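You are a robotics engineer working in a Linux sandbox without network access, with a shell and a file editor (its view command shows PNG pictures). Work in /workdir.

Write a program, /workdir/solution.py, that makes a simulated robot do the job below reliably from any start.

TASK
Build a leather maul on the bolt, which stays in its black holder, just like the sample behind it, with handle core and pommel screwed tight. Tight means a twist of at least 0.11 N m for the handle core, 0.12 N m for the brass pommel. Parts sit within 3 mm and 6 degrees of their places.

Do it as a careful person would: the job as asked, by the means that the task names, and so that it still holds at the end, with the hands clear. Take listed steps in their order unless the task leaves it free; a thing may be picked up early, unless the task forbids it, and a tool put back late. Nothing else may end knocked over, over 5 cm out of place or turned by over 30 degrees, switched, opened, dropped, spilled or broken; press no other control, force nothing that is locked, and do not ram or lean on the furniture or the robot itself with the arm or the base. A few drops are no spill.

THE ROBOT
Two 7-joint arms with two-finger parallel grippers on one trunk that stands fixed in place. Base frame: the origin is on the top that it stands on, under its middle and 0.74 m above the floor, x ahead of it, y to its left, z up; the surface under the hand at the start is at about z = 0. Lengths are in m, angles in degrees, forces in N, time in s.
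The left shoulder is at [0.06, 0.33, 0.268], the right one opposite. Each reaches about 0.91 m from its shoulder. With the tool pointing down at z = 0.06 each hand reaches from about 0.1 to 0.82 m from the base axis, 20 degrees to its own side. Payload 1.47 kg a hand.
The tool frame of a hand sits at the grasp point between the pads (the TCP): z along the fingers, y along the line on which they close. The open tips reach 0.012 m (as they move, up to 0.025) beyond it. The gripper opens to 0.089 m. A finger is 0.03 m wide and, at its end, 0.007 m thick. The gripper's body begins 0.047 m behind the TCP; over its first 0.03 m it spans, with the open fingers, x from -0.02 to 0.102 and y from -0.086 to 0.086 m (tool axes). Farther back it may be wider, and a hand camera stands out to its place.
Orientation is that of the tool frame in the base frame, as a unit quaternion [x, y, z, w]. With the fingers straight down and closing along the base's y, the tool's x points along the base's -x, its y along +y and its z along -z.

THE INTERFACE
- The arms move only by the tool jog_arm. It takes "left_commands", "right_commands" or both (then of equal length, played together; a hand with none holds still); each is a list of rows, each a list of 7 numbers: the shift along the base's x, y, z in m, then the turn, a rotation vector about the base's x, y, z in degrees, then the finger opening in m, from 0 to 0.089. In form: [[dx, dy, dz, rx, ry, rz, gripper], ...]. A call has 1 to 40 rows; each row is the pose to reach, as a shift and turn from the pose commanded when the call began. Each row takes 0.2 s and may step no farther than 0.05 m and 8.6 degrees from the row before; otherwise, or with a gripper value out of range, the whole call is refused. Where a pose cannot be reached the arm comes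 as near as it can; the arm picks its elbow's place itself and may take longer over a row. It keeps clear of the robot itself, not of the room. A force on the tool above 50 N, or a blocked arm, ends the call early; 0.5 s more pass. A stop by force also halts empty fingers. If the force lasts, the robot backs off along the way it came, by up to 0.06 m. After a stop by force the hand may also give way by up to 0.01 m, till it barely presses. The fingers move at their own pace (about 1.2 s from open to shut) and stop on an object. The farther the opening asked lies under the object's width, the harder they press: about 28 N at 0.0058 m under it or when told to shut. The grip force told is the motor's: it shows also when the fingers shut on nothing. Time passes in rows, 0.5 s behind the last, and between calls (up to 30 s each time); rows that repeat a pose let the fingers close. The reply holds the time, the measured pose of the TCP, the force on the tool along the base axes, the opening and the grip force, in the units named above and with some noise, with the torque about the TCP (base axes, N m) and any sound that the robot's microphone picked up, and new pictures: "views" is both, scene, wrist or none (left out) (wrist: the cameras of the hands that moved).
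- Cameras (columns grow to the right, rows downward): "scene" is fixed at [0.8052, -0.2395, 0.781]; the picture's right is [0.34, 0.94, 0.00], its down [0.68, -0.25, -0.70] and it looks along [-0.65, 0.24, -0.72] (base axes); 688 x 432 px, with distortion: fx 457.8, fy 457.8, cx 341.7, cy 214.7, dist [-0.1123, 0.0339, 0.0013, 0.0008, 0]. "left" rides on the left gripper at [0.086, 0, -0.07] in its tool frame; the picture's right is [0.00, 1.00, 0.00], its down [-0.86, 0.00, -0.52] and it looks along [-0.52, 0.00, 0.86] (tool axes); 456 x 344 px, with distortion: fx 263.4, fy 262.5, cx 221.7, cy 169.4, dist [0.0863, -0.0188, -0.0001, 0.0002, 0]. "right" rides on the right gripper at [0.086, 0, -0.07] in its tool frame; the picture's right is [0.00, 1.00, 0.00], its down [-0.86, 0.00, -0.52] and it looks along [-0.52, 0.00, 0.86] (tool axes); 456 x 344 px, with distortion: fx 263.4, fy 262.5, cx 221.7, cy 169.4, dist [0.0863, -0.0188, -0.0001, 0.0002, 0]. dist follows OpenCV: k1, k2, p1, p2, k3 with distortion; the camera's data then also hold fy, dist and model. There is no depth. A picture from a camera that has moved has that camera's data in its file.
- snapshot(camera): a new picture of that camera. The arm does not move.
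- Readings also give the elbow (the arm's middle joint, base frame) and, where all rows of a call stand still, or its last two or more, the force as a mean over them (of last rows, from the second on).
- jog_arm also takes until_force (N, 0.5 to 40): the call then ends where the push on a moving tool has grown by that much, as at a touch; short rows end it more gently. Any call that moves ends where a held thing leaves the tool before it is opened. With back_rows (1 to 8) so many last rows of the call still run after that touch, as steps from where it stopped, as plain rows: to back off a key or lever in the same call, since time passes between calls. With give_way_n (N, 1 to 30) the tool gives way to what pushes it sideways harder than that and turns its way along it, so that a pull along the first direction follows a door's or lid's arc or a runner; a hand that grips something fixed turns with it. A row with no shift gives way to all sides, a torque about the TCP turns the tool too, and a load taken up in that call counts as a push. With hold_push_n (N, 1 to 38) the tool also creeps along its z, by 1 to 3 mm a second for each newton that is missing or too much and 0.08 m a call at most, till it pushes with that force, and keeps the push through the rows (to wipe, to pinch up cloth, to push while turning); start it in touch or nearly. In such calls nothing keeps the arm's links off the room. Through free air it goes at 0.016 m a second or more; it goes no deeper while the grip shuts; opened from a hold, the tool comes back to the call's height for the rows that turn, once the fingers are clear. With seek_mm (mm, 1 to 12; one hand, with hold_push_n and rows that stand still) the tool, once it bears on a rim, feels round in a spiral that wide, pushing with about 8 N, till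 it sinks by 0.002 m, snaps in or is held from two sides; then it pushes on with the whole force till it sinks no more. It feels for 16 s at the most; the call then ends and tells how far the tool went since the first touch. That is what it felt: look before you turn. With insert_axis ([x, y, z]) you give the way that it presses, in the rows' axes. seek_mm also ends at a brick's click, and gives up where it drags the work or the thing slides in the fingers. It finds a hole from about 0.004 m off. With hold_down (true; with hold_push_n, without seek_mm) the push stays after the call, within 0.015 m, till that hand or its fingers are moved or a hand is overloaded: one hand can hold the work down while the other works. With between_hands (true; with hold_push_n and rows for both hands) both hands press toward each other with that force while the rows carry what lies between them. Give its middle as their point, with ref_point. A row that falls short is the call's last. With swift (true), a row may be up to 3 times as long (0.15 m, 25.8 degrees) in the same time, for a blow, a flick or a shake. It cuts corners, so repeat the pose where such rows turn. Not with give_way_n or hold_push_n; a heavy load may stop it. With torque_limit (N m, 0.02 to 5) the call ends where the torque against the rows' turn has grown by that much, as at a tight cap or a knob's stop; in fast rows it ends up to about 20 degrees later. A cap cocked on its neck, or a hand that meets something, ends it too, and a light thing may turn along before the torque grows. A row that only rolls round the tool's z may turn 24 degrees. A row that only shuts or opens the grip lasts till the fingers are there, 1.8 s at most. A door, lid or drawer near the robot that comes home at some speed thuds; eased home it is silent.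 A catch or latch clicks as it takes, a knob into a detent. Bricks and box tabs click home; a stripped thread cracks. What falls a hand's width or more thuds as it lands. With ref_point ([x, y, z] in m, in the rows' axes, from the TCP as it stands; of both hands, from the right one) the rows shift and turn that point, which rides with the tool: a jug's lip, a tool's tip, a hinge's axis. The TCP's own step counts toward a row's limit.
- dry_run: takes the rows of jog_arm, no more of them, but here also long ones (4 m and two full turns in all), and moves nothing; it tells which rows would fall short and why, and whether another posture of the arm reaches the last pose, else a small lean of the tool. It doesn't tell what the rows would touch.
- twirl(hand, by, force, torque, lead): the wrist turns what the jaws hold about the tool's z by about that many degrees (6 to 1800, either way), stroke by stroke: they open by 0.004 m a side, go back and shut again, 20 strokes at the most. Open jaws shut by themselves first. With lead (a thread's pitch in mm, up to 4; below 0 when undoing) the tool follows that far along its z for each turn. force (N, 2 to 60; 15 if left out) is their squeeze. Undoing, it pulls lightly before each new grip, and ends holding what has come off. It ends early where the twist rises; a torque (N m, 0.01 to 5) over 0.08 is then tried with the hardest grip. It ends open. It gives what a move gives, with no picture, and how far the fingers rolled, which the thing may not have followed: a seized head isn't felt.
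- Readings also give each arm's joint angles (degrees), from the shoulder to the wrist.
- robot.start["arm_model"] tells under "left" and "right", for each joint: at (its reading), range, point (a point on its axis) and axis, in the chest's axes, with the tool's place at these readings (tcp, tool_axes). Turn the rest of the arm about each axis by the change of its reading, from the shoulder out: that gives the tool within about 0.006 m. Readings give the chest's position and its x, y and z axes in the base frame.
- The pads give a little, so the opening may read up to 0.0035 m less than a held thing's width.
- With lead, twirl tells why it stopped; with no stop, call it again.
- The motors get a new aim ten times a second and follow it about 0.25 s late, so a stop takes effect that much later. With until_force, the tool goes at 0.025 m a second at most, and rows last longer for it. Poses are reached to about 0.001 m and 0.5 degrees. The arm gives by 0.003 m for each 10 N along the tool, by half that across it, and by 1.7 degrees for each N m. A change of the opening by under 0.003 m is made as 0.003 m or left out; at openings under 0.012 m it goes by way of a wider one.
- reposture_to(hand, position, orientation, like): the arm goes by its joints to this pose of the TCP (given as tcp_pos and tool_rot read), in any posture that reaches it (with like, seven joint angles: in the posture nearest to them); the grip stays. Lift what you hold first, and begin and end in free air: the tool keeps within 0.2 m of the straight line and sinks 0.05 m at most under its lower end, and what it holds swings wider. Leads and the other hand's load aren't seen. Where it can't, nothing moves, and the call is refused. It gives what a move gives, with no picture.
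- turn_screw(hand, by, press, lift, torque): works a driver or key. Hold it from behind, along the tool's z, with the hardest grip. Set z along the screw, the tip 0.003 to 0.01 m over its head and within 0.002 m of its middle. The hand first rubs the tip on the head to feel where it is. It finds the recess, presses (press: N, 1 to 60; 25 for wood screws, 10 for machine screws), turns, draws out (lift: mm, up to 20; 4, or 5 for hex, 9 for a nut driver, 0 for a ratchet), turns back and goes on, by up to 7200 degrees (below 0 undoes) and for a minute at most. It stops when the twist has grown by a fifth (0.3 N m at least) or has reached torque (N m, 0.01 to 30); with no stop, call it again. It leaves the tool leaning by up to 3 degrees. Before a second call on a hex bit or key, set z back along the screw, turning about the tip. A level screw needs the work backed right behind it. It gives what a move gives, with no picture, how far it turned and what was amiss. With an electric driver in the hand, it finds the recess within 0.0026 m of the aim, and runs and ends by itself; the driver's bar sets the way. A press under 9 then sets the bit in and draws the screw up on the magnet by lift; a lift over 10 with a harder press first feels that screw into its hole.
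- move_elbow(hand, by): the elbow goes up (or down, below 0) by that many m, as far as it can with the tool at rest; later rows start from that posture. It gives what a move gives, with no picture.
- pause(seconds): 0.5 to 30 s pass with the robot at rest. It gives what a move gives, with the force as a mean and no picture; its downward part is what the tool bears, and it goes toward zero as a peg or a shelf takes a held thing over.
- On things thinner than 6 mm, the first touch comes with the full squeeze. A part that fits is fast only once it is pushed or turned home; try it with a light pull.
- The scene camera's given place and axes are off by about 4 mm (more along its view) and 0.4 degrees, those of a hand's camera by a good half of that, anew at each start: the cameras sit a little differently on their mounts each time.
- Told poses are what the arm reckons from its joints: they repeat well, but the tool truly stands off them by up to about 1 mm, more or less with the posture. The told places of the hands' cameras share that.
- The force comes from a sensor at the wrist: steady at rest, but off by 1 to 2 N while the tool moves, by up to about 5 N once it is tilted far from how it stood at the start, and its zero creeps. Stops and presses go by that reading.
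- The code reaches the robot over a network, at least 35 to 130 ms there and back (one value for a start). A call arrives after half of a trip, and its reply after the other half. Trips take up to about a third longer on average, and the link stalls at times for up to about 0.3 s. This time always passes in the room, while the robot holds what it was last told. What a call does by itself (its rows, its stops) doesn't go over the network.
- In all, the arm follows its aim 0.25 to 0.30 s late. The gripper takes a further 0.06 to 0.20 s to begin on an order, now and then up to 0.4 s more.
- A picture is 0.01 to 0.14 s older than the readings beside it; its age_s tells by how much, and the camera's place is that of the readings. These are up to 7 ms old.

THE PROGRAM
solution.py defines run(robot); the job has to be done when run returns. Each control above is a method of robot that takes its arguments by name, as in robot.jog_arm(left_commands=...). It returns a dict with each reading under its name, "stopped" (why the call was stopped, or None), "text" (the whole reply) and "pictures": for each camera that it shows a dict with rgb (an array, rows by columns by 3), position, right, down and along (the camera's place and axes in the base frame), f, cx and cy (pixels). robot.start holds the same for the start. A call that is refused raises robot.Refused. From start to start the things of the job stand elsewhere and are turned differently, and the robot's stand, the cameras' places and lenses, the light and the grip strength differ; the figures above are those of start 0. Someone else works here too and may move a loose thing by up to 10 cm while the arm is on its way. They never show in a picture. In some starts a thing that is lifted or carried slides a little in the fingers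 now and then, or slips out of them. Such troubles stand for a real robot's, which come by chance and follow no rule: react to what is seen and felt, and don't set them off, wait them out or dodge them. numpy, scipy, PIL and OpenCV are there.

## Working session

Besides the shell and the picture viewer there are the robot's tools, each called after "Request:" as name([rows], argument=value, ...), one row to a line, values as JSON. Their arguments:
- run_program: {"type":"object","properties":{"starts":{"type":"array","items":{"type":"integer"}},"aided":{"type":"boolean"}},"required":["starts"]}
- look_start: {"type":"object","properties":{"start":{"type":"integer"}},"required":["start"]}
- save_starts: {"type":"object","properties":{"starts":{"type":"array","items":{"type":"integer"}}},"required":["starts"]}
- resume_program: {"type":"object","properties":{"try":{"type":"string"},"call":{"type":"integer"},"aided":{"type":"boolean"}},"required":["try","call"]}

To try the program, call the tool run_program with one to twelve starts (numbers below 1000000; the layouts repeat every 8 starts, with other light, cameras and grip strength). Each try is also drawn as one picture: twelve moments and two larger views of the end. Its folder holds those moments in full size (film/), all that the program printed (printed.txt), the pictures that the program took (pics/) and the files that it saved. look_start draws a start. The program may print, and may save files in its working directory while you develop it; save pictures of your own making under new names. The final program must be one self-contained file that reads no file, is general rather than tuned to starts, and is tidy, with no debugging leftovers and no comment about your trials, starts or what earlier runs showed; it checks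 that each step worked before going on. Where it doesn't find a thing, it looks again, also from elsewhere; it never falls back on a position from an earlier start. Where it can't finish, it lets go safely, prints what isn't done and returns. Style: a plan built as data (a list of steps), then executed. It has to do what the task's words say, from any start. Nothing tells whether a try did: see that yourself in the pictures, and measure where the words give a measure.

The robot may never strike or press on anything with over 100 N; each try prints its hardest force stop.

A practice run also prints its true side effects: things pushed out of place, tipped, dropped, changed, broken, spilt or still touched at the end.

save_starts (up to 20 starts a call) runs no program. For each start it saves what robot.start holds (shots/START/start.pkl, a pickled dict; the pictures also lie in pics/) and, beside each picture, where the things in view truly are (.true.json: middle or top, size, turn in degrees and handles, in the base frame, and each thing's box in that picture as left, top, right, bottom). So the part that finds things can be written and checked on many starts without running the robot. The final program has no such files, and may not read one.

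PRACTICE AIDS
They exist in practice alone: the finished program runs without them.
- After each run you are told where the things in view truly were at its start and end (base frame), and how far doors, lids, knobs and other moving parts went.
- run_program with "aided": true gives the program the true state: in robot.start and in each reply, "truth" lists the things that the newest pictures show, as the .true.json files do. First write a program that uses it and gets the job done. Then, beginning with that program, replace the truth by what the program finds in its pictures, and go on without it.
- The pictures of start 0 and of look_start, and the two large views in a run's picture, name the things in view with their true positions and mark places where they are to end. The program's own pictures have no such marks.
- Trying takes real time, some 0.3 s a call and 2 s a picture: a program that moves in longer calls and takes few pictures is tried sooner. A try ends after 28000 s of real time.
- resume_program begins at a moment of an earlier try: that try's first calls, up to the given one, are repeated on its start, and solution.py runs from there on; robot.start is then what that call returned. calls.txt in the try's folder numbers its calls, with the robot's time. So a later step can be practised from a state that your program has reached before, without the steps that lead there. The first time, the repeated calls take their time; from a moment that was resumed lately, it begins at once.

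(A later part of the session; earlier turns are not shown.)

```bash
cd /workdir && sed -n 1,420p solution.py
```

```text
"""Build a leather maul on its bolt, like the sample behind it.

The hand cameras find the bolt and the loose parts and read the order of the washers off the sample.
Then the steps of PLAN, at the end of this file, are done one by one. Each step checks its own result
and is tried again, after a fresh look, if a part was moved, slid in the fingers or fell.

Lengths are in m, angles in degrees, forces in N and twists in N m.
"""
import heapq
from dataclasses import dataclass, field

import cv2
import numpy as np
from scipy.ndimage import maximum_filter
from scipy.optimize import least_squares
from scipy.spatial.transform import Rotation

HANDS = ("right", "left")
UP = np.array([0.0, 0.0, 1.0])


class Failed(Exception):
    """A step could not be done."""


# --------------------------------------------------------------------------------------------
# The arms. Figures are those of the right arm with all joints at zero, from its shoulder;
# the left arm is its mirror image.
# --------------------------------------------------------------------------------------------

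SHOULDER = np.array([0.06, -0.33, 0.268])
MIRROR = {"right": np.array([1.0, 1.0, 1.0]), "left": np.array([1.0, -1.0, 1.0])}
ELBOW = np.array([0.0525, 0.0, 0.293])
WRIST = np.array([-0.025, 0.0, 0.6355])
TCP = np.array([-0.101, 0.0, 0.8825])
JOINT_POINTS = (np.zeros(3), np.zeros(3), np.zeros(3), ELBOW, WRIST, WRIST, TCP)
TOOL_FLIP = np.array([-1.0, -1.0, 1.0])
JOINT_LOW = np.array([-165.0, -105.0, -165.0, 30.0, -150.0, -80.0, -160.0])
JOINT_HIGH = np.array([165.0, 105.0, 165.0, 174.0, 150.0, 150.0, 160.0])
PARKED = np.array([95.0, 0.0, -125.0, 90.0, 0.0, 90.0, 0.0])
PALM_DEPTH = 0.047
FULL_OPENING = 0.089

LINK_CAPSULES = (
    (1, (0, 0, -0.08), (0, -0.003, 0), 0.050),
    (2, (0, 0.03, 0), (0, 0.085, 0), 0.052),
    (2, (0, 0.088, 0.03), (0, 0.085, 0.10), 0.044),
    (2, (0, 0.05, 0.12), (0, 0, 0.14), 0.048),
    (3, (0, 0, 0.18), (0.0525, 0.02, 0.293), 0.052),
    (4, (0.0525, -0.02, 0.293), (0.0525, -0.07, 0.293), 0.050),
    (4, (0.01, -0.065, 0.31), (-0.025, -0.05, 0.35), 0.046),
    (4, (-0.025, 0, 0.37), (-0.025, 0, 0.49), 0.043),
    (5, (-0.025, -0.03, 0.53), (-0.025, -0.065, 0.57), 0.034),
    (5, (-0.025, -0.06, 0.60), (-0.025, -0.055, 0.6355), 0.038),
    (6, (-0.025, -0.025, 0.6355), (-0.025, 0.008, 0.6355), 0.045),
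    (6, (-0.06, 0, 0.625), (-0.095, 0, 0.62), 0.044),
    (6, (-0.101, 0, 0.645), (-0.101, 0, 0.7325), 0.040),
)


def other_hand(hand):
    return HANDS[1 - HANDS.index(hand)]


def beads(start, end, radius, spacing=0.035):
    """Spheres (x, y, z, radius) along a line."""
    count = int(np.ceil(np.linalg.norm(np.subtract(end, start)) / spacing)) + 1
    return np.column_stack([np.linspace(start, end, count), np.full(count, radius)])


LINK_SPHERES = np.vstack([beads(*capsule[1:]) for capsule in LINK_CAPSULES])
LINK_OF_SPHERE = np.concatenate([[c[0]] * len(beads(*c[1:])) for c in LINK_CAPSULES])


def unit(v):
    return v / np.maximum(np.linalg.norm(v, axis=-1, keepdims=True), 1e-12)


def dot(a, b):
    return np.sum(a * b, axis=-1)


def wrap(degrees):
    return (degrees + 180.0) % 360.0 - 180.0


def turn(axis, degrees):
    """Rotation matrices about the y or z axis, for any array of angles."""
    c, s = np.cos(np.radians(degrees)), np.sin(np.radians(degrees))
    o, i = np.zeros_like(c), np.ones_like(c)
    cells = {"y": [c, o, s, o, i, o, -s, o, c], "z": [c, -s, o, s, c, o, o, o, i]}[axis]
    return np.stack(cells, axis=-1).reshape(np.shape(c) + (3, 3))


def tool_axes(yaw, tilt=0.0):
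    """Fingers down, the camera on the side of `yaw`; a tilt leans the hand away from it."""
    return turn("z", yaw) @ np.diag([1.0, -1.0, -1.0]) @ turn("y", tilt)


def link_frames(joints):
    """Rotation and shift of each link of the right arm, for an array of postures."""
    rot = np.broadcast_to(np.eye(3), (len(joints), 3, 3))
    pos = np.broadcast_to(SHOULDER, (len(joints), 3))
    frames = []
    for i, point in enumerate(JOINT_POINTS):
        turned = rot @ turn("zy"[i % 2], joints[:, i])
        rot, pos = turned, pos + (rot - turned) @ point
        frames.append((rot, pos))
    return frames


def forward(hand, joints):
    """Places and axes of the tool for an array of postures."""
    rot, pos = link_frames(np.atleast_2d(joints))[-1]
    mirror = MIRROR[hand]
    return (rot @ TCP + pos) * mirror, rot * TOOL_FLIP * np.outer(mirror, mirror)


def inverse(hand, pos, axes, swing, flipped):
    """Postures that reach the poses, or NaN. `swing` sets the wrist round the tool's axis."""
    mirror = MIRROR[hand]
    rot7 = axes * np.outer(mirror, mirror) * TOOL_FLIP
    z6 = rot7[..., 2]
    reach = pos * mirror - SHOULDER
    inward = unit(dot(reach, z6)[..., None] * z6 - reach)
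    angle = np.radians(swing)[..., None]
    x6 = np.cos(angle) * inward + np.sin(angle) * np.cross(z6, inward)
    y6 = np.cross(z6, x6)
    q7 = np.arctan2(dot(rot7[..., 0], y6), dot(rot7[..., 0], x6))
    wrist = reach + (WRIST - TCP)[0] * x6 + (WRIST - TCP)[2] * z6
    fore = WRIST - ELBOW
    with np.errstate(invalid="ignore", divide="ignore"):
        bend = np.arccos((dot(wrist, wrist) - ELBOW @ ELBOW - fore @ fore)
                         / (2 * np.linalg.norm(ELBOW) * np.linalg.norm(fore)))
        q4 = bend + np.arctan2(ELBOW[0], ELBOW[2]) - np.arctan2(fore[0], fore[2])
        rot4 = turn("y", np.degrees(q4))
        local = ELBOW + rot4 @ fore
        slope = np.arctan2(local[..., 0], local[..., 2])
        line = unit(wrist)
        across = unit(y6 - dot(y6, line)[..., None] * line)
        share = (-dot(y6, line) / dot(y6, across) / np.tan(q4 - slope))[..., None]
        outward = share * across + np.sqrt(1 - share ** 2) * np.cross(across, line)
    rot3 = np.stack([outward, np.cross(line, outward), line], axis=-1) @ turn("y", -np.degrees(slope))
    sign = np.where(flipped, -1.0, 1.0)
    q1 = np.arctan2(sign * rot3[..., 1, 2], sign * rot3[..., 0, 2])
    q2 = sign * np.arccos(np.clip(rot3[..., 2, 2], -1, 1))
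    q3 = np.arctan2(sign * rot3[..., 2, 1], -sign * rot3[..., 2, 0])
    rest = np.swapaxes(rot3 @ rot4, -1, -2) @ np.stack(np.broadcast_arrays(x6, y6, z6), axis=-1)
    q5 = np.arctan2(-rest[..., 0, 1], rest[..., 1, 1])
    q6 = np.arctan2(-rest[..., 2, 0], rest[..., 2, 2])
    return np.degrees(np.stack(np.broadcast_arrays(q1, q2, q3, q4, q5, q6, q7), axis=-1))


def in_range(joints):
    return np.all((joints >= JOINT_LOW) & (joints <= JOINT_HIGH), axis=-1)


def tip_reach(opening):
    """How far the finger tips stand out beyond the TCP; they swing on 55 mm links."""
    return np.sqrt(0.055 ** 2 - (opening / 2 - 0.009) ** 2) - 0.030


def hand_spheres(opening):
    """The gripper as spheres in the tool frame; the first two mark the middles of the pads."""
    tip, pad = tip_reach(opening), opening / 2
    pads = [(0, side * (pad + 0.002), tip - 0.014, 0.002) for side in (-1, 1)]
    half = [(x, pad + 0.0035, tip - 0.004, 0.004) for x in (-0.0115, 0.0, 0.0115)]
    half += [(x, pad + 0.005, tip - 0.016, 0.007) for x in (-0.009, 0.009)]
    half += [(x, pad + 0.007, tip - 0.032, 0.009) for x in (-0.008, 0.008)]
    half += [(0, pad + 0.013, tip - 0.046, 0.015), (0, pad + 0.024, tip - 0.060, 0.013),
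             (0, 0.046 + 0.32 * opening, -0.04 - 0.33 * opening, 0.013),
             (0, 0.032, -0.067, 0.022), (0, 0.023, -0.095, 0.030), (0, 0.012, -0.130, 0.038),
             (0, 0.044, -0.168, 0.015)]
    middle = [(0, 0, -0.067, 0.022), (-0.041, 0, -0.100, 0.025), (-0.041, 0, -0.125, 0.025),
              (0.087, 0, -0.072, 0.022), (0.055, 0, -0.100, 0.012)]
    half = np.array(half)
    return np.vstack([pads, half, half * [1, -1, 1, 1], middle])


def arm_spheres(hand, joints, tool_spheres):
    """Centres (posture, sphere, 3) and radii of the links' spheres, then of the tool's."""
    frames = link_frames(joints)
    centres = [LINK_SPHERES[LINK_OF_SPHERE == i + 1, :3] @ np.swapaxes(rot, 1, 2) + pos[:, None]
               for i, (rot, pos) in enumerate(frames[:6])]
    rot, pos = frames[6]
    on_tool = tool_spheres[:, :3] * MIRROR[hand] * TOOL_FLIP + TCP
    centres.append(on_tool @ np.swapaxes(rot, 1, 2) + pos[:, None])
    radii = np.concatenate([LINK_SPHERES[:, 3], tool_spheres[:, 3]])
    return np.concatenate(centres, axis=1) * MIRROR[hand], radii


# --------------------------------------------------------------------------------------------
# Free space and paths through it
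# --------------------------------------------------------------------------------------------

WALL_X = -0.175
# The robot keeps GUARD from its own arms and stays outside the balls round their bases;
# the middles of its pads keep PAD_GUARD from those balls.
GUARD, PAD_GUARD = 0.011, 0.024
BASE_BALLS = np.array([(x, y, z, radius) for y in (-0.33, 0.33) for x, z, radius in (
    (0.033, 0.081, 0.063), (0.074, 0.063, 0.064), (0.068, 0.135, 0.053))])
TRUNK_SPHERES = np.vstack([beads((0, 0, 0.10), (-0.14, 0, 0.85), 0.020, 0.025),
                           beads((-0.07, 0.008, 0.092), (0.048, 0.008, 0.092), 0.022, 0.02),
                           beads((-0.07, -0.008, 0.092), (0.048, -0.008, 0.092), 0.022, 0.02), BASE_BALLS])
TRUNK_PILLARS = [(0, 0, 0.050, 0.047), (0, 0, 0.042, 0.085)] + [
    (0.06, y, radius, top) for y in (-0.33, 0.33) for radius, top in ((0.064, 0.012), (0.047, 0.32))]
NEIGHBOURS = ((0.42, 0.07), (0.55, 0.33))   # beyond this |y|, other work stands this high


def sphere_gaps(centres, radii, others, other_radii):
    squares = (dot(centres, centres)[..., None] + dot(others, others)[..., None, :]
               - 2 * centres @ np.swapaxes(others, -1, -2))
    return np.sqrt(np.maximum(squares, 0)) - radii[:, None] - other_radii


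def pillar_gaps(centres, radii, pillars):
    """Gaps to upright cylinders (x, y, radius, top) that stand on the bench."""
    aside = np.hypot(centres[..., 0, None] - pillars[:, 0],
                     centres[..., 1, None] - pillars[:, 1]) - pillars[:, 2]
    above = centres[..., 2, None] - pillars[:, 3]
    outside = np.hypot(np.maximum(aside, 0), np.maximum(above, 0))
    return outside + np.minimum(np.maximum(aside, above), 0) - radii[:, None]


class Space:
    """What one arm has to keep clear of, given the other arm's posture."""

    def __init__(self, hand, other_joints, pillars):
        self.hand = hand
        centres, radii = arm_spheres(other_hand(hand), other_joints[None], hand_spheres(FULL_OPENING))
        self.spheres = np.vstack([TRUNK_SPHERES, np.column_stack([centres[0], radii + GUARD])])
        self.pillars = np.array(TRUNK_PILLARS + list(pillars), float)

    def gaps(self, joints, tool_spheres, bench=True):
        """The gap at each posture to each obstacle. The links are known less exactly than the hand."""
        centres, radii = arm_spheres(self.hand, np.atleast_2d(joints), tool_spheres)
        link = np.concatenate([LINK_OF_SPHERE, np.full(len(tool_spheres), 7)])
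        own, outer, moving = link <= 2, link >= 5, link >= 2
        own_radii, radii = radii[own] + GUARD, radii + np.where(link < 7, 0.004, 0.0)
        c, r, pads = centres[:, moving], radii[moving], centres[:, link == 7][:, :2]
        gaps = [sphere_gaps(c, r, self.spheres[:, :3], self.spheres[:, 3]).min(axis=(1, 2)),
                sphere_gaps(centres[:, outer], radii[outer], centres[:, own], own_radii).min(axis=(1, 2)),
                sphere_gaps(pads, np.full(2, PAD_GUARD), BASE_BALLS[:, :3], BASE_BALLS[:, 3]).min(axis=(1, 2)),
                (c[..., 0] - r - WALL_X).min(axis=1)]
        for beyond, height in NEIGHBOURS:
            gaps.append((np.maximum(beyond - np.abs(c[..., 1]), c[..., 2] - height) - r).min(axis=1))
        solid = np.ones(len(r), bool) if bench else r > 0.01
        gaps.append((c[:, solid, 2] - r[solid]).min(axis=1))
        return np.column_stack([*gaps, pillar_gaps(centres[:, outer], radii[outer], self.pillars).min(axis=1)])

    def clearance(self, joints, tool_spheres, bench=True):
        return self.gaps(joints, tool_spheres, bench).min(axis=1)


def stopovers(hand, start, goal, rng, count):
    """Postures with the fingers down that a path may pass through."""
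    ends, _ = forward(hand, np.array([start, goal]))
    pos = rng.uniform((0.16, -0.36, 0.16), (0.48, 0.36, 0.40), (count, 3))
    near = ends[rng.integers(0, 2, count)] + rng.uniform((0, -0.06, 0), (0.16, 0.06, 0.25), (count, 3))
    pos = np.where(rng.random((count, 1)) < 0.5, near, pos)
    joints = inverse(hand, pos, tool_axes(np.zeros(count)), rng.uniform(-30, 30, count),
                     rng.random(count) < 0.5)
    share = np.clip(rng.uniform(-0.5, 1.5, count), 0, 1)
    joints[:, 6] = start[6] + share * (goal[6] - start[6])
    return joints[in_range(joints)]


def find_path(space, start, goal, tool_spheres, rng, direct=True, margin=0.025):
    """Postures from start to goal between which the joints can move straight, or None.

    Near an end that has less room than the margin, the path may have as little as that end."""
    ends = np.array([start, goal])
    end_pos, _ = forward(space.hand, ends)
    end_gaps = space.gaps(ends, tool_spheres)
    end_gaps = np.minimum(end_gaps, np.maximum(end_gaps.min(axis=1, keepdims=True), 0.007))
    end_gaps = np.minimum(0.7 * end_gaps, end_gaps - 0.002)

    def clear(joints):
        pos, _ = forward(space.hand, joints)
        away = np.linalg.norm(pos[:, None] - end_pos, axis=2, keepdims=True)
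        need = np.minimum(margin, (end_gaps + 0.1 * away).min(axis=1))
        return (space.gaps(joints, tool_spheres) >= need).all(axis=1)

    def line_clear(a, b):
        line = np.linspace(a, b, int(np.abs(b - a).max() / 1.5) + 3)
        return clear(line[::6]).all() and clear(line).all()

    if direct and line_clear(start, goal):
        return [goal]
    for count in (200, 600):
        nodes = stopovers(space.hand, start, goal, rng, count)
        nodes = np.vstack([ends, nodes[clear(nodes)]])
        heights = forward(space.hand, nodes)[0][:, 2]
        cost = np.linalg.norm((nodes[:, None] - nodes) * [1, 1, 0.7, 1, 0.5, 0.5, 0.2], axis=2)
        cost += 10 + 50 * heights
        queue, came_from = [(0.0, 0.0, 0, 0)], {}
        for _ in range(4 * count):
            if not queue:
                break
            _, spent, node, parent = heapq.heappop(queue)
            if node in came_from or (node and not line_clear(nodes[parent], nodes[node])):
                continue
            came_from[node] = parent
            if node == 1:
                path = []
                while node:
                    path.insert(0, nodes[node])
                    node = came_from[node]
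                return path
            for i in set(range(1 if node else 2, len(nodes))) - set(came_from):
                ahead = 0.0 if i == 1 else 1.5 * cost[i, 1]
                heapq.heappush(queue, (spent + cost[node, i] + ahead, spent + cost[node, i], i, node))
    return [goal] if line_clear(start, goal) else None


# --------------------------------------------------------------------------------------------
# The parts
# --------------------------------------------------------------------------------------------

@dataclass(frozen=True)
class Shape:
    """A turned part: (radius, height) from its foot up, its bore, and a rod on top."""
    material: str
    profile: tuple
    bore: float = 0.0
    rod: tuple = None

    @property
    def radius(self):
        return max(r for r, _ in self.profile)

    @property
    def height(self):
        return self.profile[-1][1]

    @property
    def slope(self):
        """How far (radians) its axis dips when it lies on its side."""
        far, length = self.rod or self.profile[1]
        return np.arctan2(self.profile[0][0] - far, length)

    @property
    def flips(self):
        """Whether it can rest upside down and is the wrong way round then."""
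        return bool(self.slope) and not self.rod


def ring(material, foot, top, height, bore):
    return Shape(material, ((foot / 2, 0.0), (top / 2, height)), bore / 2)


BANDS, BAND = 11, 0.0095
PLATE, SPACER, CORE, POMMEL = "brass plate", "steel spacer", "handle core", "brass pommel"
DISCS = {f"{size} mm rawhide disc": ring("rawhide", size / 1000, (size - 4) / 1000, 0.014, 0.011)
         for size in (58, 54, 50, 46, 42)}
WASHERS = {f"{colour} washer": ring(colour, 0.032, 0.032, BAND, 0.015)
           for colour in ("black", "brown", "red", "tan")}
SHAPES = {
    PLATE: ring("brass", 0.048, 0.048, 0.008, 0.0115),
    SPACER: ring("steel", 0.038, 0.038, 0.008, 0.0115),
    CORE: Shape("brass", ((0.0188, 0.0), (0.016, 0.012)), rod=(0.007, 0.116)),
    POMMEL: Shape("brass", ((0.0162, 0.0), (0.0167, 0.012), (0.015, 0.014), (0.0117, 0.0154),
                            (0.007, 0.0164), (0.0014, 0.0168))),
    **DISCS, **WASHERS,
}
HEAD = (PLATE, *DISCS, SPACER)
SEAT, BOLT_TOP, BOLT_RADIUS, BOLT_FLAT = 0.022, 0.1185, 0.005, 0.0038
BOSS = ring("black", 0.062, 0.062, SEAT, 0.020)
CORE_TOP, PITCH = 0.126, 0.0015
CORE_FOOT = SEAT + sum(SHAPES[name].height for name in HEAD)
GRIP_FOOT = CORE_FOOT + SHAPES[CORE].height
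SAMPLE_GRIP_FOOT = GRIP_FOOT + 0.0025

# Redness, lightness and blueness against the bench (logarithms), and how much they vary.
TINTS = {
    "black": ((-0.09, -0.95, 0.20), (0.05, 0.28, 0.08)),
    "brown": ((0.21, -0.62, 0.02), (0.08, 0.25, 0.09)),
    "red": ((0.62, -0.68, 0.18), (0.15, 0.25, 0.08)),
    "tan": ((0.10, 0.10, -0.14), (0.05, 0.20, 0.07)),
    "rawhide": ((-0.04, 0.28, 0.05), (0.04, 0.16, 0.06)),
    "steel": ((-0.09, 0.15, 0.21), (0.04, 0.28, 0.06)),
    "brass": ((0.06, 0.05, -0.47), (0.09, 0.35, 0.15)),
}
EDGE_TINTS = {"black": (-0.03, -1.65, 0.11), "brown": (0.35, -1.31, -0.19),
              "red": (0.98, -1.53, 0.05), "tan": (0.16, -0.42, -0.26)}


# --------------------------------------------------------------------------------------------
# Seeing
# --------------------------------------------------------------------------------------------

class View:
    """A hand camera's picture. `mount` corrects its told place and axes (camera axes)."""

    def __init__(self, picture, opening, mount, wood=None, stray=0.0):
        self.rgb = np.asarray(picture["rgb"], np.float32)
        self.focal = np.array([picture["f"], picture.get("fy", picture["f"])])
        self.centre = np.array([picture["cx"], picture["cy"]])
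        self.dist = np.asarray(picture.get("dist", np.zeros(5)), float)
        self.told_pos = np.asarray(picture["position"], float) - stray
        self.told_axes = np.column_stack([picture[k] for k in ("right", "down", "along")])
        self.tool_axes = self.told_axes @ CAMERA_AXES.T
        self.tcp = self.told_pos - self.tool_axes @ CAMERA_PLACE
        self.remount(np.zeros(6))
        self.free = self.mask_fingers(opening)
        self.remount(mount)
        self.wood = self.bench_colour() if wood is None else wood

    def bench_colour(self):
        colours, seen = self.sample(bench_grid(0.0, 0.005, ((0.05, 0.43), (-0.36, 0.36))))
        return np.median(colours[seen], axis=0)

    def tint(self, colours):
        ratio = np.log(np.maximum(colours, 4.0) / self.wood)
        return ratio - ratio[..., 1:2] * [1, 0, 1]

    def brass(self, points):
        """How much like brass the points look, from 0 to 1."""
        colours, seen = self.sample(points)
        tint = self.tint(colours)
```

Request:
run_program(starts=[52,53,54,55,56,57,58,59,60,61,62,63])

```text
start 52: the program ran to its end; ended at 1186 s after 601 calls; force stops 0; side effects: none; picture: runs/038_start52/film.png
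truly, at the start (base frame, m): wide brass plate middle [0.123, -0.227, 0.004], turned 89.0 degrees; largest rawhide disc middle [0.244, -0.123, 0.007], turned 78.0 degrees; large rawhide disc middle [0.123, -0.046, 0.007], turned 65.0 degrees; middling rawhide disc middle [0.198, -0.293, 0.007], turned 66.0 degrees; small rawhide disc middle [0.327, -0.05, 0.007], turned 85.0 degrees; smallest rawhide disc middle [0.3, -0.237, 0.007], turned 85.0 degrees; steel spacer middle [0.331, -0.322, 0.004], turned 125.0 degrees; leather washer middle [0.104, 0.119, 0.005], turned 116.0 degrees; leather washer middle [0.294, 0.055, 0.005], turned 123.0 degrees; leather washer middle [0.126, 0.194, 0.005], turned 105.0 degrees; leather washer middle [0.317, 0.354, 0.005], turned 99.0 degrees; leather washer middle [0.256, 0.114, 0.005], turned 100.0 degrees; leather washer middle [0.197, 0.243, 0.005], turned 78.0 degrees; leather washer middle [0.4, 0.238, 0.005], turned 82.0 degrees; leather washer middle [0.334, 0.292, 0.005], turned 90.0 degrees; leather washer middle [0.357, 0.159, 0.005], turned 67.0 degrees
truly, at the end (base frame, m): wide brass plate middle [0.225, 0.0, 0.026], turned 100.0 degrees; largest rawhide disc middle [0.225, 0.0, 0.037], turned 81.0 degrees; large rawhide disc middle [0.225, 0.001, 0.051], turned 48.0 degrees; middling rawhide disc middle [0.225, 0.0, 0.065], turned 78.0 degrees; small rawhide disc middle [0.225, 0.0, 0.079], turned 72.0 degrees; smallest rawhide disc middle [0.225, 0.0, 0.093], turned 89.0 degrees; steel spacer middle [0.225, 0.0, 0.104], turned 126.0 degrees; leather washer middle [0.225, 0.0, 0.22], turned 84.0 degrees; leather washer middle [0.225, 0.0, 0.21], turned 66.0 degrees; leather washer middle [0.225, 0.0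, 0.201], turned 73.0 degrees; leather washer middle [0.225, 0.0, 0.153], turned 27.0 degrees; leather washer middle [0.225, 0.0, 0.163], turned 68.0 degrees; leather washer middle [0.225, 0.0, 0.172], turned 50.0 degrees; leather washer middle [0.225, 0.0, 0.182], turned 75.0 degrees; leather washer middle [0.225, 0.0, 0.144], turned 17.0 degrees; leather washer middle [0.225, 0.0, 0.191], turned 60.0 degrees
the left arm was stopped (left hand): the held thing left the tool; the commanded pose is now the measured one; trying again
the brown washer has slipped out of the fingers; trying again
the brown washer, or something near it, is not where it was; trying again
The maul is built.

start 53: the program ran to its end; ended at 1159 s after 589 calls; force stops 0; side effects: none; picture: runs/038_start53/film.png
truly, at the start (base frame, m): wide brass plate middle [0.309, -0.315, 0.004], turned 90.0 degrees; largest rawhide disc middle [0.285, -0.132, 0.007], turned 65.0 degrees; large rawhide disc middle [0.189, -0.068, 0.007], turned 110.0 degrees; middling rawhide disc middle [0.136, -0.176, 0.007], turned 86.0 degrees; small rawhide disc middle [0.463, -0.036, 0.007], turned 113.0 degrees; smallest rawhide disc middle [0.397, -0.201, 0.007], turned 55.0 degrees; steel spacer middle [0.402, -0.333, 0.004], turned 99.0 degrees; leather washer middle [0.154, 0.248, 0.005], turned 99.0 degrees; leather washer middle [0.372, 0.094, 0.005], turned 119.0 degrees; leather washer middle [0.153, 0.117, 0.005], turned 103.0 degrees; leather washer middle [0.422, 0.264, 0.005], turned 77.0 degrees; leather washer middle [0.276, 0.109, 0.005], turned 99.0 degrees; leather washer middle [0.26, 0.246, 0.005], turned 75.0 degrees; leather washer middle [0.324, 0.243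, 0.005], turned 84.0 degrees; leather washer middle [0.264, 0.33, 0.005], turned 104.0 degrees; leather washer middle [0.409, 0.172, 0.005], turned 90.0 degrees
truly, at the end (base frame, m): wide brass plate middle [0.275, 0.0, 0.026], turned 100.0 degrees; largest rawhide disc middle [0.276, 0.0, 0.037], turned 74.0 degrees; large rawhide disc middle [0.275, 0.0, 0.051], turned 127.0 degrees; middling rawhide disc middle [0.275, -0.001, 0.065], turned 102.0 degrees; small rawhide disc middle [0.275, 0.0, 0.079], turned 95.0 degrees; smallest rawhide disc middle [0.275, -0.001, 0.093], turned 52.0 degrees; steel spacer middle [0.275, 0.0, 0.104], turned 127.0 degrees; leather washer middle [0.275, 0.0, 0.22], turned 87.0 degrees; leather washer middle [0.275, 0.0, 0.134], turned 128.0 degrees; leather washer middle [0.275, 0.0, 0.144], turned 81.0 degrees; leather washer middle [0.275, 0.0, 0.201], turned 72.0 degrees; leather washer middle [0.275, 0.0, 0.182], turned 84.0 degrees; leather washer middle [0.275, 0.0, 0.172], turned 56.0 degrees; leather washer middle [0.275, 0.0, 0.163], turned 70.0 degrees; leather washer middle [0.275, 0.0, 0.191], turned 85.0 degrees; leather washer middle [0.275, 0.0, 0.153], turned 88.0 degrees
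the 50 mm rawhide disc is no longer where it was; trying again
the red washer, or something near it, is not where it was; trying again
The maul is built.

start 54: the program ran to its end; ended at 1070 s after 544 calls; force stops 0; side effects: none; picture: runs/038_start54/film.png
truly, at the start (base frame, m): wide brass plate middle [0.152, -0.214, 0.004], turned 87.0 degrees; largest rawhide disc middle [0.236, -0.132, 0.007], turned 85.0 degrees; large rawhide disc middle [0.073, -0.113, 0.007], turned 77.0 degrees; middling rawhide disc middle [0.224, -0.278, 0.007], turned 89.0 degrees; small rawhide disc middle [0.335, -0.149, 0.007], turned 68.0 degrees; smallest rawhide disc middle [0.262, -0.211, 0.007], turned 86.0 degrees; steel spacer middle [0.324, -0.283, 0.004], turned 86.0 degrees; leather washer middle [0.216, 0.238, 0.005], turned 89.0 degrees; leather washer middle [0.346, 0.127, 0.005], turned 114.0 degrees; leather washer middle [0.146, 0.182, 0.005], turned 91.0 degrees; leather washer middle [0.357, 0.327, 0.005], turned 126.0 degrees; leather washer middle [0.255, 0.114, 0.005], turned 87.0 degrees; leather washer middle [0.077, 0.228, 0.005], turned 78.0 degrees; leather washer middle [0.325, 0.266, 0.005], turned 96.0 degrees; leather washer middle [0.193, 0.31, 0.005], turned 78.0 degrees; leather washer middle [0.345, 0.208, 0.005], turned 68.0 degrees
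truly, at the end (base frame, m): wide brass plate middle [0.225, 0.0, 0.026], turned 107.0 degrees; largest rawhide disc middle [0.225, 0.001, 0.037], turned 86.0 degrees; large rawhide disc middle [0.225, 0.0, 0.051], turned 101.0 degrees; middling rawhide disc middle [0.225, 0.0, 0.065], turned 96.0 degrees; small rawhide disc middle [0.225, 0.0, 0.079], turned 66.0 degrees; smallest rawhide disc middle [0.224, 0.0, 0.093], turned 89.0 degrees; steel spacer middle [0.225, 0.0, 0.104], turned 87.0 degrees; leather washer middle [0.225, 0.0, 0.125], turned 69.0 degrees; leather washer middle [0.225, 0.0, 0.134], turned 110.0 degrees; leather washer middle [0.225, 0.0, 0.144], turned 67.0 degrees; leather washer middle [0.225, 0.0, 0.191], turned 55.0 degrees; leather washer middle [0.225, 0.0, 0.182], turned 65.0 degrees; leather washer middle [0.225, 0.0, 0.21], turned 115.0 degrees; leather washer middle [0.225, 0.0, 0.163], turned 82.0 degrees; leather washer middle [0.225, 0.0, 0.201], turned 55.0 degrees; leather washer middle [0.225, 0.0, 0.153], turned 60.0 degrees
the brown washer, or something near it, is not where it was; trying again
The maul is built.

start 55: the program ran to its end; ended at 672 s after 240 calls; force stops 1, the hardest at 57 N; side effects: none; picture: runs/038_start55/film.png
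truly, at the start (base frame, m): wide brass plate middle [0.198, -0.22, 0.004], turned 88.0 degrees; largest rawhide disc middle [0.4, -0.22, 0.007], turned 98.0 degrees; large rawhide disc middle [0.128, 0.004, 0.007], turned 93.0 degrees; middling rawhide disc middle [0.12, -0.253, 0.007], turned 95.0 degrees; small rawhide disc middle [0.43, -0.009, 0.007], turned 54.0 degrees; smallest rawhide disc middle [0.26, -0.128, 0.007], turned 63.0 degrees; steel spacer middle [0.298, -0.283, 0.004], turned 103.0 degrees; leather washer middle [0.162, 0.207, 0.005], turned 67.0 degrees; leather washer middle [0.379, 0.113, 0.005], turned 124.0 degrees; leather washer middle [0.27, 0.243, 0.005], turned 64.0 degrees; leather washer middle [0.383, 0.317, 0.005], turned 107.0 degrees; leather washer middle [0.199, 0.071, 0.005], turned 65.0 degrees; leather washer middle [0.206, 0.272, 0.005], turned 63.0 degrees; leather washer middle [0.415, 0.256, 0.005], turned 70.0 degrees; leather washer middle [0.302, 0.356, 0.005], turned 95.0 degrees; leather washer middle [0.47, 0.137, 0.005], turned 59.0 degrees
truly, at the end (base frame, m): wide brass plate middle [0.275, 0.0, 0.026], turned 111.0 degrees; largest rawhide disc middle [0.275, 0.0, 0.037], turned 96.0 degrees; large rawhide disc middle [0.275, 0.0, 0.051], turned 130.0 degrees; middling rawhide disc middle [0.161, -0.174, 0.014], turned 86.0 degrees; small rawhide disc middle [0.43, -0.009, 0.007], turned 54.0 degrees; smallest rawhide disc middle [0.26, -0.128, 0.007], turned 63.0 degrees; steel spacer middle [0.298, -0.283, 0.004], turned 103.0 degrees; leather washer middle [0.162, 0.207, 0.005], turned 67.0 degrees; leather washer middle [0.379, 0.113, 0.005], turned 124.0 degrees; leather washer middle [0.27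, 0.243, 0.005], turned 64.0 degrees; leather washer middle [0.383, 0.317, 0.005], turned 107.0 degrees; leather washer middle [0.199, 0.071, 0.005], turned 65.0 degrees; leather washer middle [0.206, 0.272, 0.005], turned 63.0 degrees; leather washer middle [0.415, 0.256, 0.005], turned 70.0 degrees; leather washer middle [0.302, 0.356, 0.005], turned 95.0 degrees; leather washer middle [0.47, 0.137, 0.005], turned 59.0 degrees
the 54 mm rawhide disc has slid in the fingers; trying again
the left arm was stopped (left hand): the held thing left the tool; the commanded pose is now the measured one; trying again
the handle core has slipped out of the fingers; trying again
the left arm was stopped (left hand): the force on the tool passed its limit at 57 N (the readings are from after the stop); the commanded pose is now the measured one; trying again
the 50 mm rawhide disc, or something near it, is not where it was; trying again
Stopped because no 50 mm rawhide disc was found. Not done: put on the 50 mm rawhide disc; put on the 46 mm rawhide disc; put on the 42 mm rawhide disc; put on the steel spacer; screw on the handle core; tighten the handle core; put on washer 1; put on washer 2; put on washer 3; put on washer 4; put on washer 5; put on washer 6; put on washer 7; put on washer 8; put on washer 9; put on washer 10; put on washer 11; screw on the brass pommel; tighten the brass pommel; compare the maul with the sample.

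start 56: the program ran to its end; ended at 1205 s after 578 calls; force stops 0; side effects: none; picture: runs/038_start56/film.png
truly, at the start (base frame, m): wide brass plate middle [0.24, -0.314, 0.004], turned 92.0 degrees; largest rawhide disc middle [0.234, -0.114, 0.007], turned 112.0 degrees; large rawhide disc middle [0.138, -0.096, 0.007], turned 60.0 degrees; middling rawhide disc middle [0.106, -0.215, 0.007], turned 57.0 degrees; small rawhide disc middle [0.336, -0.086, 0.007], turned 126.0 degrees; smallest rawhide disc middle [0.208, -0.199, 0.007], turned 72.0 degrees; steel spacer middle [0.351, -0.321, 0.004], turned 129.0 degrees; leather washer middle [0.101, 0.114, 0.005], turned 100.0 degrees; leather washer middle [0.356, 0.021, 0.005], turned 120.0 degrees; leather washer middle [0.119, 0.179, 0.005], turned 95.0 degrees; leather washer middle [0.333, 0.329, 0.005], turned 92.0 degrees; leather washer middle [0.242, 0.103, 0.005], turned 126.0 degrees; leather washer middle [0.15, 0.245, 0.005], turned 68.0 degrees; leather washer middle [0.373, 0.211, 0.005], turned 88.0 degrees; leather washer middle [0.33, 0.275, 0.005], turned 105.0 degrees; leather washer middle [0.253, 0.242, 0.005], turned 110.0 degrees
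truly, at the end (base frame, m): wide brass plate middle [0.225, 0.0, 0.026], turned 100.0 degrees; largest rawhide disc middle [0.225, 0.0, 0.037], turned 114.0 degrees; large rawhide disc middle [0.225, 0.0, 0.051], turned 72.0 degrees; middling rawhide disc middle [0.225, 0.0, 0.065], turned 74.0 degrees; small rawhide disc middle [0.225, 0.0, 0.079], turned 118.0 degrees; smallest rawhide disc middle [0.226, 0.0, 0.093], turned 79.0 degrees; steel spacer middle [0.226, 0.0, 0.104], turned 126.0 degrees; leather washer middle [0.225, 0.0, 0.22], turned 74.0 degrees; leather washer middle [0.225, 0.0, 0.134], turned 94.0 degrees; leather washer middle [0.225, 0.0, 0.191], turned 69.0 degrees; leather washer middle [0.225, 0.0, 0.153], turned 19.0 degrees; leather washer middle [0.225, 0.0, 0.163], turned 104.0 degrees; leather washer middle [0.225, 0.0, 0.21], turned 62.0 degrees; leather washer middle [0.225, 0.0, 0.182], turned 91.0 degrees; leather washer middle [0.225, 0.001, 0.144], turned 48.0 degrees; leather washer middle [0.225, 0.0, 0.201], turned 95.0 degrees
the red washer is no longer where it was; trying again
The maul is built.

start 57: the program ran to its end; ended at 1188 s after 622 calls; force stops 0; side effects: none; picture: runs/038_start57/film.png
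truly, at the start (base frame, m): wide brass plate middle [0.148, -0.208, 0.004], turned 121.0 degrees; largest rawhide disc middle [0.416, -0.108, 0.007], turned 85.0 degrees; large rawhide disc middle [0.249, -0.116, 0.007], turned 92.0 degrees; middling rawhide disc middle [0.016, -0.236, 0.007], turned 126.0 degrees; small rawhide disc middle [0.385, -0.025, 0.007], turned 69.0 degrees; smallest rawhide disc middle [0.332, -0.097, 0.007], turned 97.0 degrees; steel spacer middle [0.395, -0.204, 0.004], turned 112.0 degrees; leather washer middle [0.222, 0.265, 0.005], turned 88.0 degrees; leather washer middle [0.302, 0.054, 0.005], turned 122.0 degrees; leather washer middle [0.093, 0.093, 0.005], turned 70.0 degrees; leather washer middle [0.372, 0.289, 0.005], turned 65.0 degrees; leather washer middle [0.261, 0.128, 0.005], turned 85.0 degrees; leather washer middle [0.174, 0.196, 0.005], turned 95.0 degrees; leather washer middle [0.34, 0.124, 0.005], turned 61.0 degrees; leather washer middle [0.292, 0.318, 0.005], turned 88.0 degrees; leather washer middle [0.32, 0.219, 0.005], turned 68.0 degrees
truly, at the end (base frame, m): wide brass plate middle [0.225, 0.0, 0.026], turned 135.0 degrees; largest rawhide disc middle [0.225, 0.0, 0.037], turned 69.0 degrees; large rawhide disc middle [0.224, 0.0, 0.051], turned 95.0 degrees; middling rawhide disc middle [0.225, 0.0, 0.065], turned 159.0 degrees; small rawhide disc middle [0.225, 0.0, 0.079], turned 51.0 degrees; smallest rawhide disc middle [0.225, 0.0, 0.093], turned 89.0 degrees; steel spacer middle [0.225, 0.0, 0.104], turned 100.0 degrees; leather washer middle [0.225, 0.001, 0.125], turned 66.0 degrees; leather washer middle [0.225, 0.0, 0.172], turned 89.0 degrees; leather washer middle [0.225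, 0.0, 0.201], turned 52.0 degrees; leather washer middle [0.225, 0.0, 0.153], turned 23.0 degrees; leather washer middle [0.225, 0.0, 0.163], turned 61.0 degrees; leather washer middle [0.225, 0.0, 0.134], turned 64.0 degrees; leather washer middle [0.225, 0.0, 0.182], turned 64.0 degrees; leather washer middle [0.225, 0.0, 0.191], turned 76.0 degrees; leather washer middle [0.225, 0.0, 0.144], turned 67.0 degrees
the 58 mm rawhide disc is no longer where it was; trying again
the 50 mm rawhide disc, or something near it, is not where it was; trying again
the black washer, or something near it, is not where it was; trying again
the brown washer, or something near it, is not where it was; trying again
the brown washer has slid in the fingers; trying again
the left arm was stopped (left hand): the held thing left the tool; the commanded pose is now the measured one; trying again
the brown washer has slipped out of the fingers; trying again
the brown washer, or something near it, is not where it was; trying again
the brown washer, or something near it, is not where it was; trying again
The maul is built.

start 58: the program ran to its end; ended at 1236 s after 621 calls; force stops 0; side effects: none; picture: runs/038_start58/film.png
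truly, at the start (base frame, m): wide brass plate middle [0.261, -0.299, 0.004], turned 87.0 degrees; largest rawhide disc middle [0.412, -0.109, 0.007], turned 92.0 degrees; large rawhide disc middle [0.1, -0.007, 0.007], turned 101.0 degrees; middling rawhide disc middle [0.138, -0.213, 0.007], turned 75.0 degrees; small rawhide disc middle [0.29, -0.117, 0.007], turned 81.0 degrees; smallest rawhide disc middle [0.275, -0.188, 0.007], turned 89.0 degrees; steel spacer middle [0.33, -0.299, 0.004], turned 121.0 degrees; leather washer middle [0.241, 0.242, 0.005], turned 90.0 degrees; leather washer middle [0.361, 0.069, 0.005], turned 64.0 degrees; leather washer middle [0.107, 0.083, 0.005], turned 63.0 degrees; leather washer middle [0.26, 0.373, 0.005], turned 59.0 degrees; leather washer middle [0.223, 0.095, 0.005], turned 100.0 degrees; leather washer middle [0.183, 0.304, 0.005], turned 100.0 degrees; leather washer middle [0.419, 0.175, 0.005], turned 89.0 degrees; leather washer middle [0.326, 0.315, 0.005], turned 98.0 degrees; leather washer middle [0.299, 0.101, 0.005], turned 88.0 degrees
truly, at the end (base frame, m): wide brass plate middle [0.225, 0.0, 0.026], turned 90.0 degrees; largest rawhide disc middle [0.225, 0.0, 0.037], turned 81.0 degrees; large rawhide disc middle [0.225, 0.0, 0.051], turned -82.0 degrees; middling rawhide disc middle [0.225, 0.0, 0.065], turned 92.0 degrees; small rawhide disc middle [0.225, 0.0, 0.079], turned 78.0 degrees; smallest rawhide disc middle [0.225, 0.0, 0.093], turned 91.0 degrees; steel spacer middle [0.225, 0.0, 0.104], turned 123.0 degrees; leather washer middle [0.225, 0.0, 0.125], turned 71.0 degrees; leather washer middle [0.225, 0.0, 0.134], turned 65.0 degrees; leather washer middle [0.225, 0.0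, 0.144], turned 35.0 degrees; leather washer middle [0.225, 0.0, 0.201], turned -171.0 degrees; leather washer middle [0.225, 0.0, 0.182], turned 86.0 degrees; leather washer middle [0.225, 0.0, 0.21], turned 82.0 degrees; leather washer middle [0.225, 0.0, 0.163], turned 95.0 degrees; leather washer middle [0.225, 0.0, 0.153], turned 86.0 degrees; leather washer middle [0.225, 0.0, 0.191], turned 74.0 degrees
the hand fell short of the brass pommel; trying again
the hand fell short of the brass pommel; trying again
The maul is built.

start 59: the program ran to its end; ended at 1223 s after 624 calls; force stops 0; side effects: none; picture: runs/038_start59/film.png
truly, at the start (base frame, m): wide brass plate middle [0.215, -0.314, 0.004], turned 96.0 degrees; largest rawhide disc middle [0.32, -0.258, 0.007], turned 118.0 degrees; large rawhide disc middle [0.097, -0.007, 0.007], turned 90.0 degrees; small rawhide disc middle [0.353, -0.141, 0.007], turned 96.0 degrees; smallest rawhide disc middle [0.216, -0.129, 0.007], turned 116.0 degrees; steel spacer middle [0.417, -0.186, 0.004], turned 92.0 degrees; leather washer middle [0.37, 0.166, 0.005], turned 51.0 degrees; leather washer middle [0.372, 0.016, 0.005], turned 105.0 degrees; leather washer middle [0.162, 0.202, 0.005], turned 102.0 degrees; leather washer middle [0.179, 0.307, 0.005], turned 61.0 degrees; leather washer middle [0.221, 0.095, 0.005], turned 127.0 degrees; leather washer middle [0.077, 0.192, 0.005], turned 106.0 degrees; leather washer middle [0.294, 0.285, 0.005], turned 126.0 degrees; leather washer middle [0.362, 0.3, 0.005], turned 125.0 degrees; leather washer middle [0.417, 0.075, 0.005], turned 59.0 degrees; leather washer middle [0.109, 0.131, 0.005], turned 80.0 degrees
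truly, at the end (base frame, m): wide brass plate middle [0.224, 0.0, 0.026], turned 105.0 degrees; largest rawhide disc middle [0.225, 0.0, 0.037], turned 120.0 degrees; large rawhide disc middle [0.225, 0.001, 0.051], turned 168.0 degrees; middling rawhide disc middle [0.225, 0.0, 0.065], turned 131.0 degrees; small rawhide disc middle [0.225, 0.0, 0.079], turned 89.0 degrees; smallest rawhide disc middle [0.224, 0.0, 0.093], turned 123.0 degrees; steel spacer middle [0.225, 0.0, 0.104], turned 79.0 degrees; leather washer middle [0.225, 0.0, 0.125], turned 34.0 degrees; leather washer middle [0.225, 0.0, 0.134], turned 83.0 degrees; leather washer middle [0.225, 0.0, 0.191], turned 81.0 degrees; leather washer middle [0.225, 0.0, 0.201], turned 95.0 degrees; leather washer middle [0.225, 0.0, 0.182], turned 111.0 degrees; leather washer middle [0.225, 0.0, 0.21], turned 75.0 degrees; leather washer middle [0.225, 0.0, 0.163], turned 112.0 degrees; leather washer middle [0.225, 0.0, 0.153], turned 59.0 degrees; leather washer middle [0.225, 0.0, 0.144], turned 26.0 degrees
The maul is built.

start 60: the program ran to its end; ended at 1548 s after 774 calls; force stops 0; side effects: none; picture: runs/038_start60/film.png
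truly, at the start (base frame, m): wide brass plate middle [0.123, -0.227, 0.004], turned 89.0 degrees; largest rawhide disc middle [0.244, -0.123, 0.007], turned 78.0 degrees; large rawhide disc middle [0.123, -0.046, 0.007], turned 65.0 degrees; middling rawhide disc middle [0.198, -0.293, 0.007], turned 66.0 degrees; small rawhide disc middle [0.327, -0.05, 0.007], turned 85.0 degrees; smallest rawhide disc middle [0.3, -0.237, 0.007], turned 85.0 degrees; steel spacer middle [0.331, -0.322, 0.004], turned 125.0 degrees; leather washer middle [0.104, 0.119, 0.005], turned 116.0 degrees; leather washer middle [0.294, 0.055, 0.005], turned 123.0 degrees; leather washer middle [0.126, 0.194, 0.005], turned 105.0 degrees; leather washer middle [0.317, 0.354, 0.005], turned 99.0 degrees; leather washer middle [0.256, 0.114, 0.005], turned 100.0 degrees; leather washer middle [0.197, 0.243, 0.005], turned 78.0 degrees; leather washer middle [0.4, 0.238, 0.005], turned 82.0 degrees; leather washer middle [0.334, 0.292, 0.005], turned 90.0 degrees; leather washer middle [0.357, 0.159, 0.005], turned 67.0 degrees
truly, at the end (base frame, m): wide brass plate middle [0.225, 0.0, 0.026], turned 93.0 degrees; largest rawhide disc middle [0.225, 0.0, 0.037], turned 82.0 degrees; large rawhide disc middle [0.225, 0.0, 0.051], turned 62.0 degrees; middling rawhide disc middle [0.225, 0.0, 0.065], turned 78.0 degrees; small rawhide disc middle [0.226, 0.0, 0.079], turned -17.0 degrees; smallest rawhide disc middle [0.225, 0.0, 0.093], turned 87.0 degrees; steel spacer middle [0.226, 0.0, 0.104], turned 147.0 degrees; leather washer middle [0.225, 0.0, 0.22], turned 81.0 degrees; leather washer middle [0.225, 0.0, 0.21], turned 60.0 degrees; leather washer middle [0.225, 0.0,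 0.201], turned 71.0 degrees; leather washer middle [0.225, 0.0, 0.153], turned 17.0 degrees; leather washer middle [0.225, 0.0, 0.163], turned 70.0 degrees; leather washer middle [0.225, 0.0, 0.172], turned 63.0 degrees; leather washer middle [0.225, 0.0, 0.182], turned 72.0 degrees; leather washer middle [0.225, 0.0, 0.144], turned 14.0 degrees; leather washer middle [0.225, 0.0, 0.191], turned 58.0 degrees
the right arm was stopped (right hand): the held thing left the tool; the commanded pose is now the measured one; trying again
the 54 mm rawhide disc has slipped out of the fingers; trying again
the left arm was stopped (left hand): the held thing left the tool; the commanded pose is now the measured one; trying again
the 46 mm rawhide disc has slipped out of the fingers; trying again
the left arm was stopped (left hand): the held thing left the tool; the commanded pose is now the measured one; trying again
the steel spacer has slipped out of the fingers; trying again
the steel spacer has slid in the fingers; trying again
the brown washer, or something near it, is not where it was; trying again
the tan washer has slid in the fingers; trying again
The maul is built.

start 61: the program ran to its end; ended at 1103 s after 569 calls; force stops 0; side effects: none; picture: runs/038_start61/film.png
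truly, at the start (base frame, m): wide brass plate middle [0.309, -0.315, 0.004], turned 90.0 degrees; largest rawhide disc middle [0.285, -0.132, 0.007], turned 65.0 degrees; large rawhide disc middle [0.189, -0.068, 0.007], turned 110.0 degrees; middling rawhide disc middle [0.136, -0.176, 0.007], turned 86.0 degrees; small rawhide disc middle [0.463, -0.036, 0.007], turned 113.0 degrees; smallest rawhide disc middle [0.397, -0.201, 0.007], turned 55.0 degrees; steel spacer middle [0.402, -0.333, 0.004], turned 99.0 degrees; leather washer middle [0.154, 0.248, 0.005], turned 99.0 degrees; leather washer middle [0.372, 0.094, 0.005], turned 119.0 degrees; leather washer middle [0.153, 0.117, 0.005], turned 103.0 degrees; leather washer middle [0.422, 0.264, 0.005], turned 77.0 degrees; leather washer middle [0.276, 0.11, 0.005], turned 99.0 degrees; leather washer middle [0.26, 0.246, 0.005], turned 75.0 degrees; leather washer middle [0.324, 0.243, 0.005], turned 84.0 degrees; leather washer middle [0.264, 0.33, 0.005], turned 104.0 degrees; leather washer middle [0.409, 0.172, 0.005], turned 90.0 degrees
truly, at the end (base frame, m): wide brass plate middle [0.275, 0.0, 0.026], turned 101.0 degrees; largest rawhide disc middle [0.275, 0.0, 0.037], turned 73.0 degrees; large rawhide disc middle [0.275, 0.0, 0.051], turned 127.0 degrees; middling rawhide disc middle [0.275, -0.001, 0.065], turned 108.0 degrees; small rawhide disc middle [0.275, 0.0, 0.079], turned 95.0 degrees; smallest rawhide disc middle [0.275, 0.0, 0.093], turned 52.0 degrees; steel spacer middle [0.275, 0.0, 0.104], turned 126.0 degrees; leather washer middle [0.275, 0.0, 0.22], turned 85.0 degrees; leather washer middle [0.275, 0.0, 0.134], turned 122.0 degrees; leather washer middle [0.275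, 0.0, 0.153], turned 82.0 degrees; leather washer middle [0.275, 0.0, 0.201], turned 72.0 degrees; leather washer middle [0.275, 0.0, 0.182], turned 85.0 degrees; leather washer middle [0.275, 0.0, 0.172], turned 56.0 degrees; leather washer middle [0.275, 0.0, 0.163], turned 70.0 degrees; leather washer middle [0.275, 0.0, 0.191], turned 85.0 degrees; leather washer middle [0.275, 0.0, 0.144], turned 85.0 degrees
The maul is built.

start 62: the program ran to its end; ended at 1203 s after 581 calls; force stops 0; side effects: none; picture: runs/038_start62/film.png
truly, at the start (base frame, m): wide brass plate middle [0.152, -0.214, 0.004], turned 87.0 degrees; largest rawhide disc middle [0.236, -0.132, 0.007], turned 85.0 degrees; large rawhide disc middle [0.073, -0.113, 0.007], turned 77.0 degrees; middling rawhide disc middle [0.224, -0.278, 0.007], turned 89.0 degrees; small rawhide disc middle [0.335, -0.149, 0.007], turned 68.0 degrees; smallest rawhide disc middle [0.262, -0.211, 0.007], turned 86.0 degrees; steel spacer middle [0.324, -0.283, 0.004], turned 86.0 degrees; leather washer middle [0.216, 0.238, 0.005], turned 89.0 degrees; leather washer middle [0.346, 0.127, 0.005], turned 114.0 degrees; leather washer middle [0.146, 0.182, 0.005], turned 91.0 degrees; leather washer middle [0.357, 0.327, 0.005], turned 126.0 degrees; leather washer middle [0.255, 0.114, 0.005], turned 87.0 degrees; leather washer middle [0.077, 0.228, 0.005], turned 78.0 degrees; leather washer middle [0.325, 0.266, 0.005], turned 96.0 degrees; leather washer middle [0.193, 0.31, 0.005], turned 78.0 degrees; leather washer middle [0.345, 0.208, 0.005], turned 68.0 degrees
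truly, at the end (base frame, m): wide brass plate middle [0.225, 0.0, 0.026], turned 107.0 degrees; largest rawhide disc middle [0.225, 0.0, 0.037], turned 86.0 degrees; large rawhide disc middle [0.226, 0.0, 0.051], turned 98.0 degrees; middling rawhide disc middle [0.226, 0.0, 0.065], turned 96.0 degrees; small rawhide disc middle [0.225, 0.0, 0.079], turned 57.0 degrees; smallest rawhide disc middle [0.224, 0.0, 0.093], turned 91.0 degrees; steel spacer middle [0.225, 0.0, 0.104], turned 160.0 degrees; leather washer middle [0.225, 0.0, 0.125], turned 79.0 degrees; leather washer middle [0.225, 0.0, 0.134], turned 107.0 degrees; leather washer middle [0.225, 0.0, 0.144], turned 69.0 degrees; leather washer middle [0.225, 0.0, 0.201], turned 118.0 degrees; leather washer middle [0.225, 0.0, 0.182], turned 89.0 degrees; leather washer middle [0.225, 0.0, 0.21], turned 110.0 degrees; leather washer middle [0.225, 0.0, 0.163], turned 87.0 degrees; leather washer middle [0.225, 0.0, 0.191], turned 60.0 degrees; leather washer middle [0.225, 0.0, 0.153], turned 63.0 degrees
the left arm was stopped (left hand): the held thing left the tool; the commanded pose is now the measured one; trying again
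the steel spacer has slipped out of the fingers; trying again
no free way was found for the right arm; trying again
the brown washer, or something near it, is not where it was; trying again
the brass pommel is no longer where it was; trying again
The maul is built.

start 63: the program ran to its end; ended at 1145 s after 584 calls; force stops 0; side effects: none; picture: runs/038_start63/film.png
truly, at the start (base frame, m): wide brass plate middle [0.198, -0.22, 0.004], turned 88.0 degrees; largest rawhide disc middle [0.4, -0.22, 0.007], turned 98.0 degrees; large rawhide disc middle [0.128, 0.004, 0.007], turned 93.0 degrees; middling rawhide disc middle [0.12, -0.253, 0.007], turned 95.0 degrees; small rawhide disc middle [0.43, -0.009, 0.007], turned 54.0 degrees; smallest rawhide disc middle [0.26, -0.128, 0.007], turned 63.0 degrees; steel spacer middle [0.298, -0.283, 0.004], turned 103.0 degrees; leather washer middle [0.162, 0.207, 0.005], turned 67.0 degrees; leather washer middle [0.379, 0.114, 0.005], turned 124.0 degrees; leather washer middle [0.27, 0.243, 0.005], turned 64.0 degrees; leather washer middle [0.382, 0.318, 0.005], turned 107.0 degrees; leather washer middle [0.199, 0.071, 0.005], turned 65.0 degrees; leather washer middle [0.206, 0.272, 0.005], turned 63.0 degrees; leather washer middle [0.415, 0.256, 0.005], turned 70.0 degrees; leather washer middle [0.302, 0.356, 0.005], turned 95.0 degrees; leather washer middle [0.47, 0.137, 0.005], turned 59.0 degrees
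truly, at the end (base frame, m): wide brass plate middle [0.275, 0.0, 0.026], turned 107.0 degrees; largest rawhide disc middle [0.275, 0.0, 0.037], turned 95.0 degrees; large rawhide disc middle [0.275, 0.0, 0.051], turned 95.0 degrees; middling rawhide disc middle [0.275, 0.0, 0.065], turned 122.0 degrees; small rawhide disc middle [0.275, 0.001, 0.079], turned 36.0 degrees; smallest rawhide disc middle [0.275, 0.0, 0.093], turned 70.0 degrees; steel spacer middle [0.275, 0.0, 0.104], turned 109.0 degrees; leather washer middle [0.275, 0.0, 0.22], turned 37.0 degrees; leather washer middle [0.275, 0.0, 0.134], turned 120.0 degrees; leather washer middle [0.275, 0.0, 0.153], turned 43.0 degrees; leather washer middle [0.275, 0.0, 0.191], turned 58.0 degrees; leather washer middle [0.275, 0.0, 0.163], turned 53.0 degrees; leather washer middle [0.275, 0.0, 0.172], turned 39.0 degrees; leather washer middle [0.275, 0.0, 0.182], turned 61.0 degrees; leather washer middle [0.275, 0.0, 0.201], turned 35.0 degrees; leather washer middle [0.275, 0.0, 0.144], turned 64.0 degrees
the 54 mm rawhide disc is no longer where it was; trying again
the black washer, or something near it, is not where it was; trying again
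the brown washer, or something near it, is not where it was; trying again
The maul is built.
```

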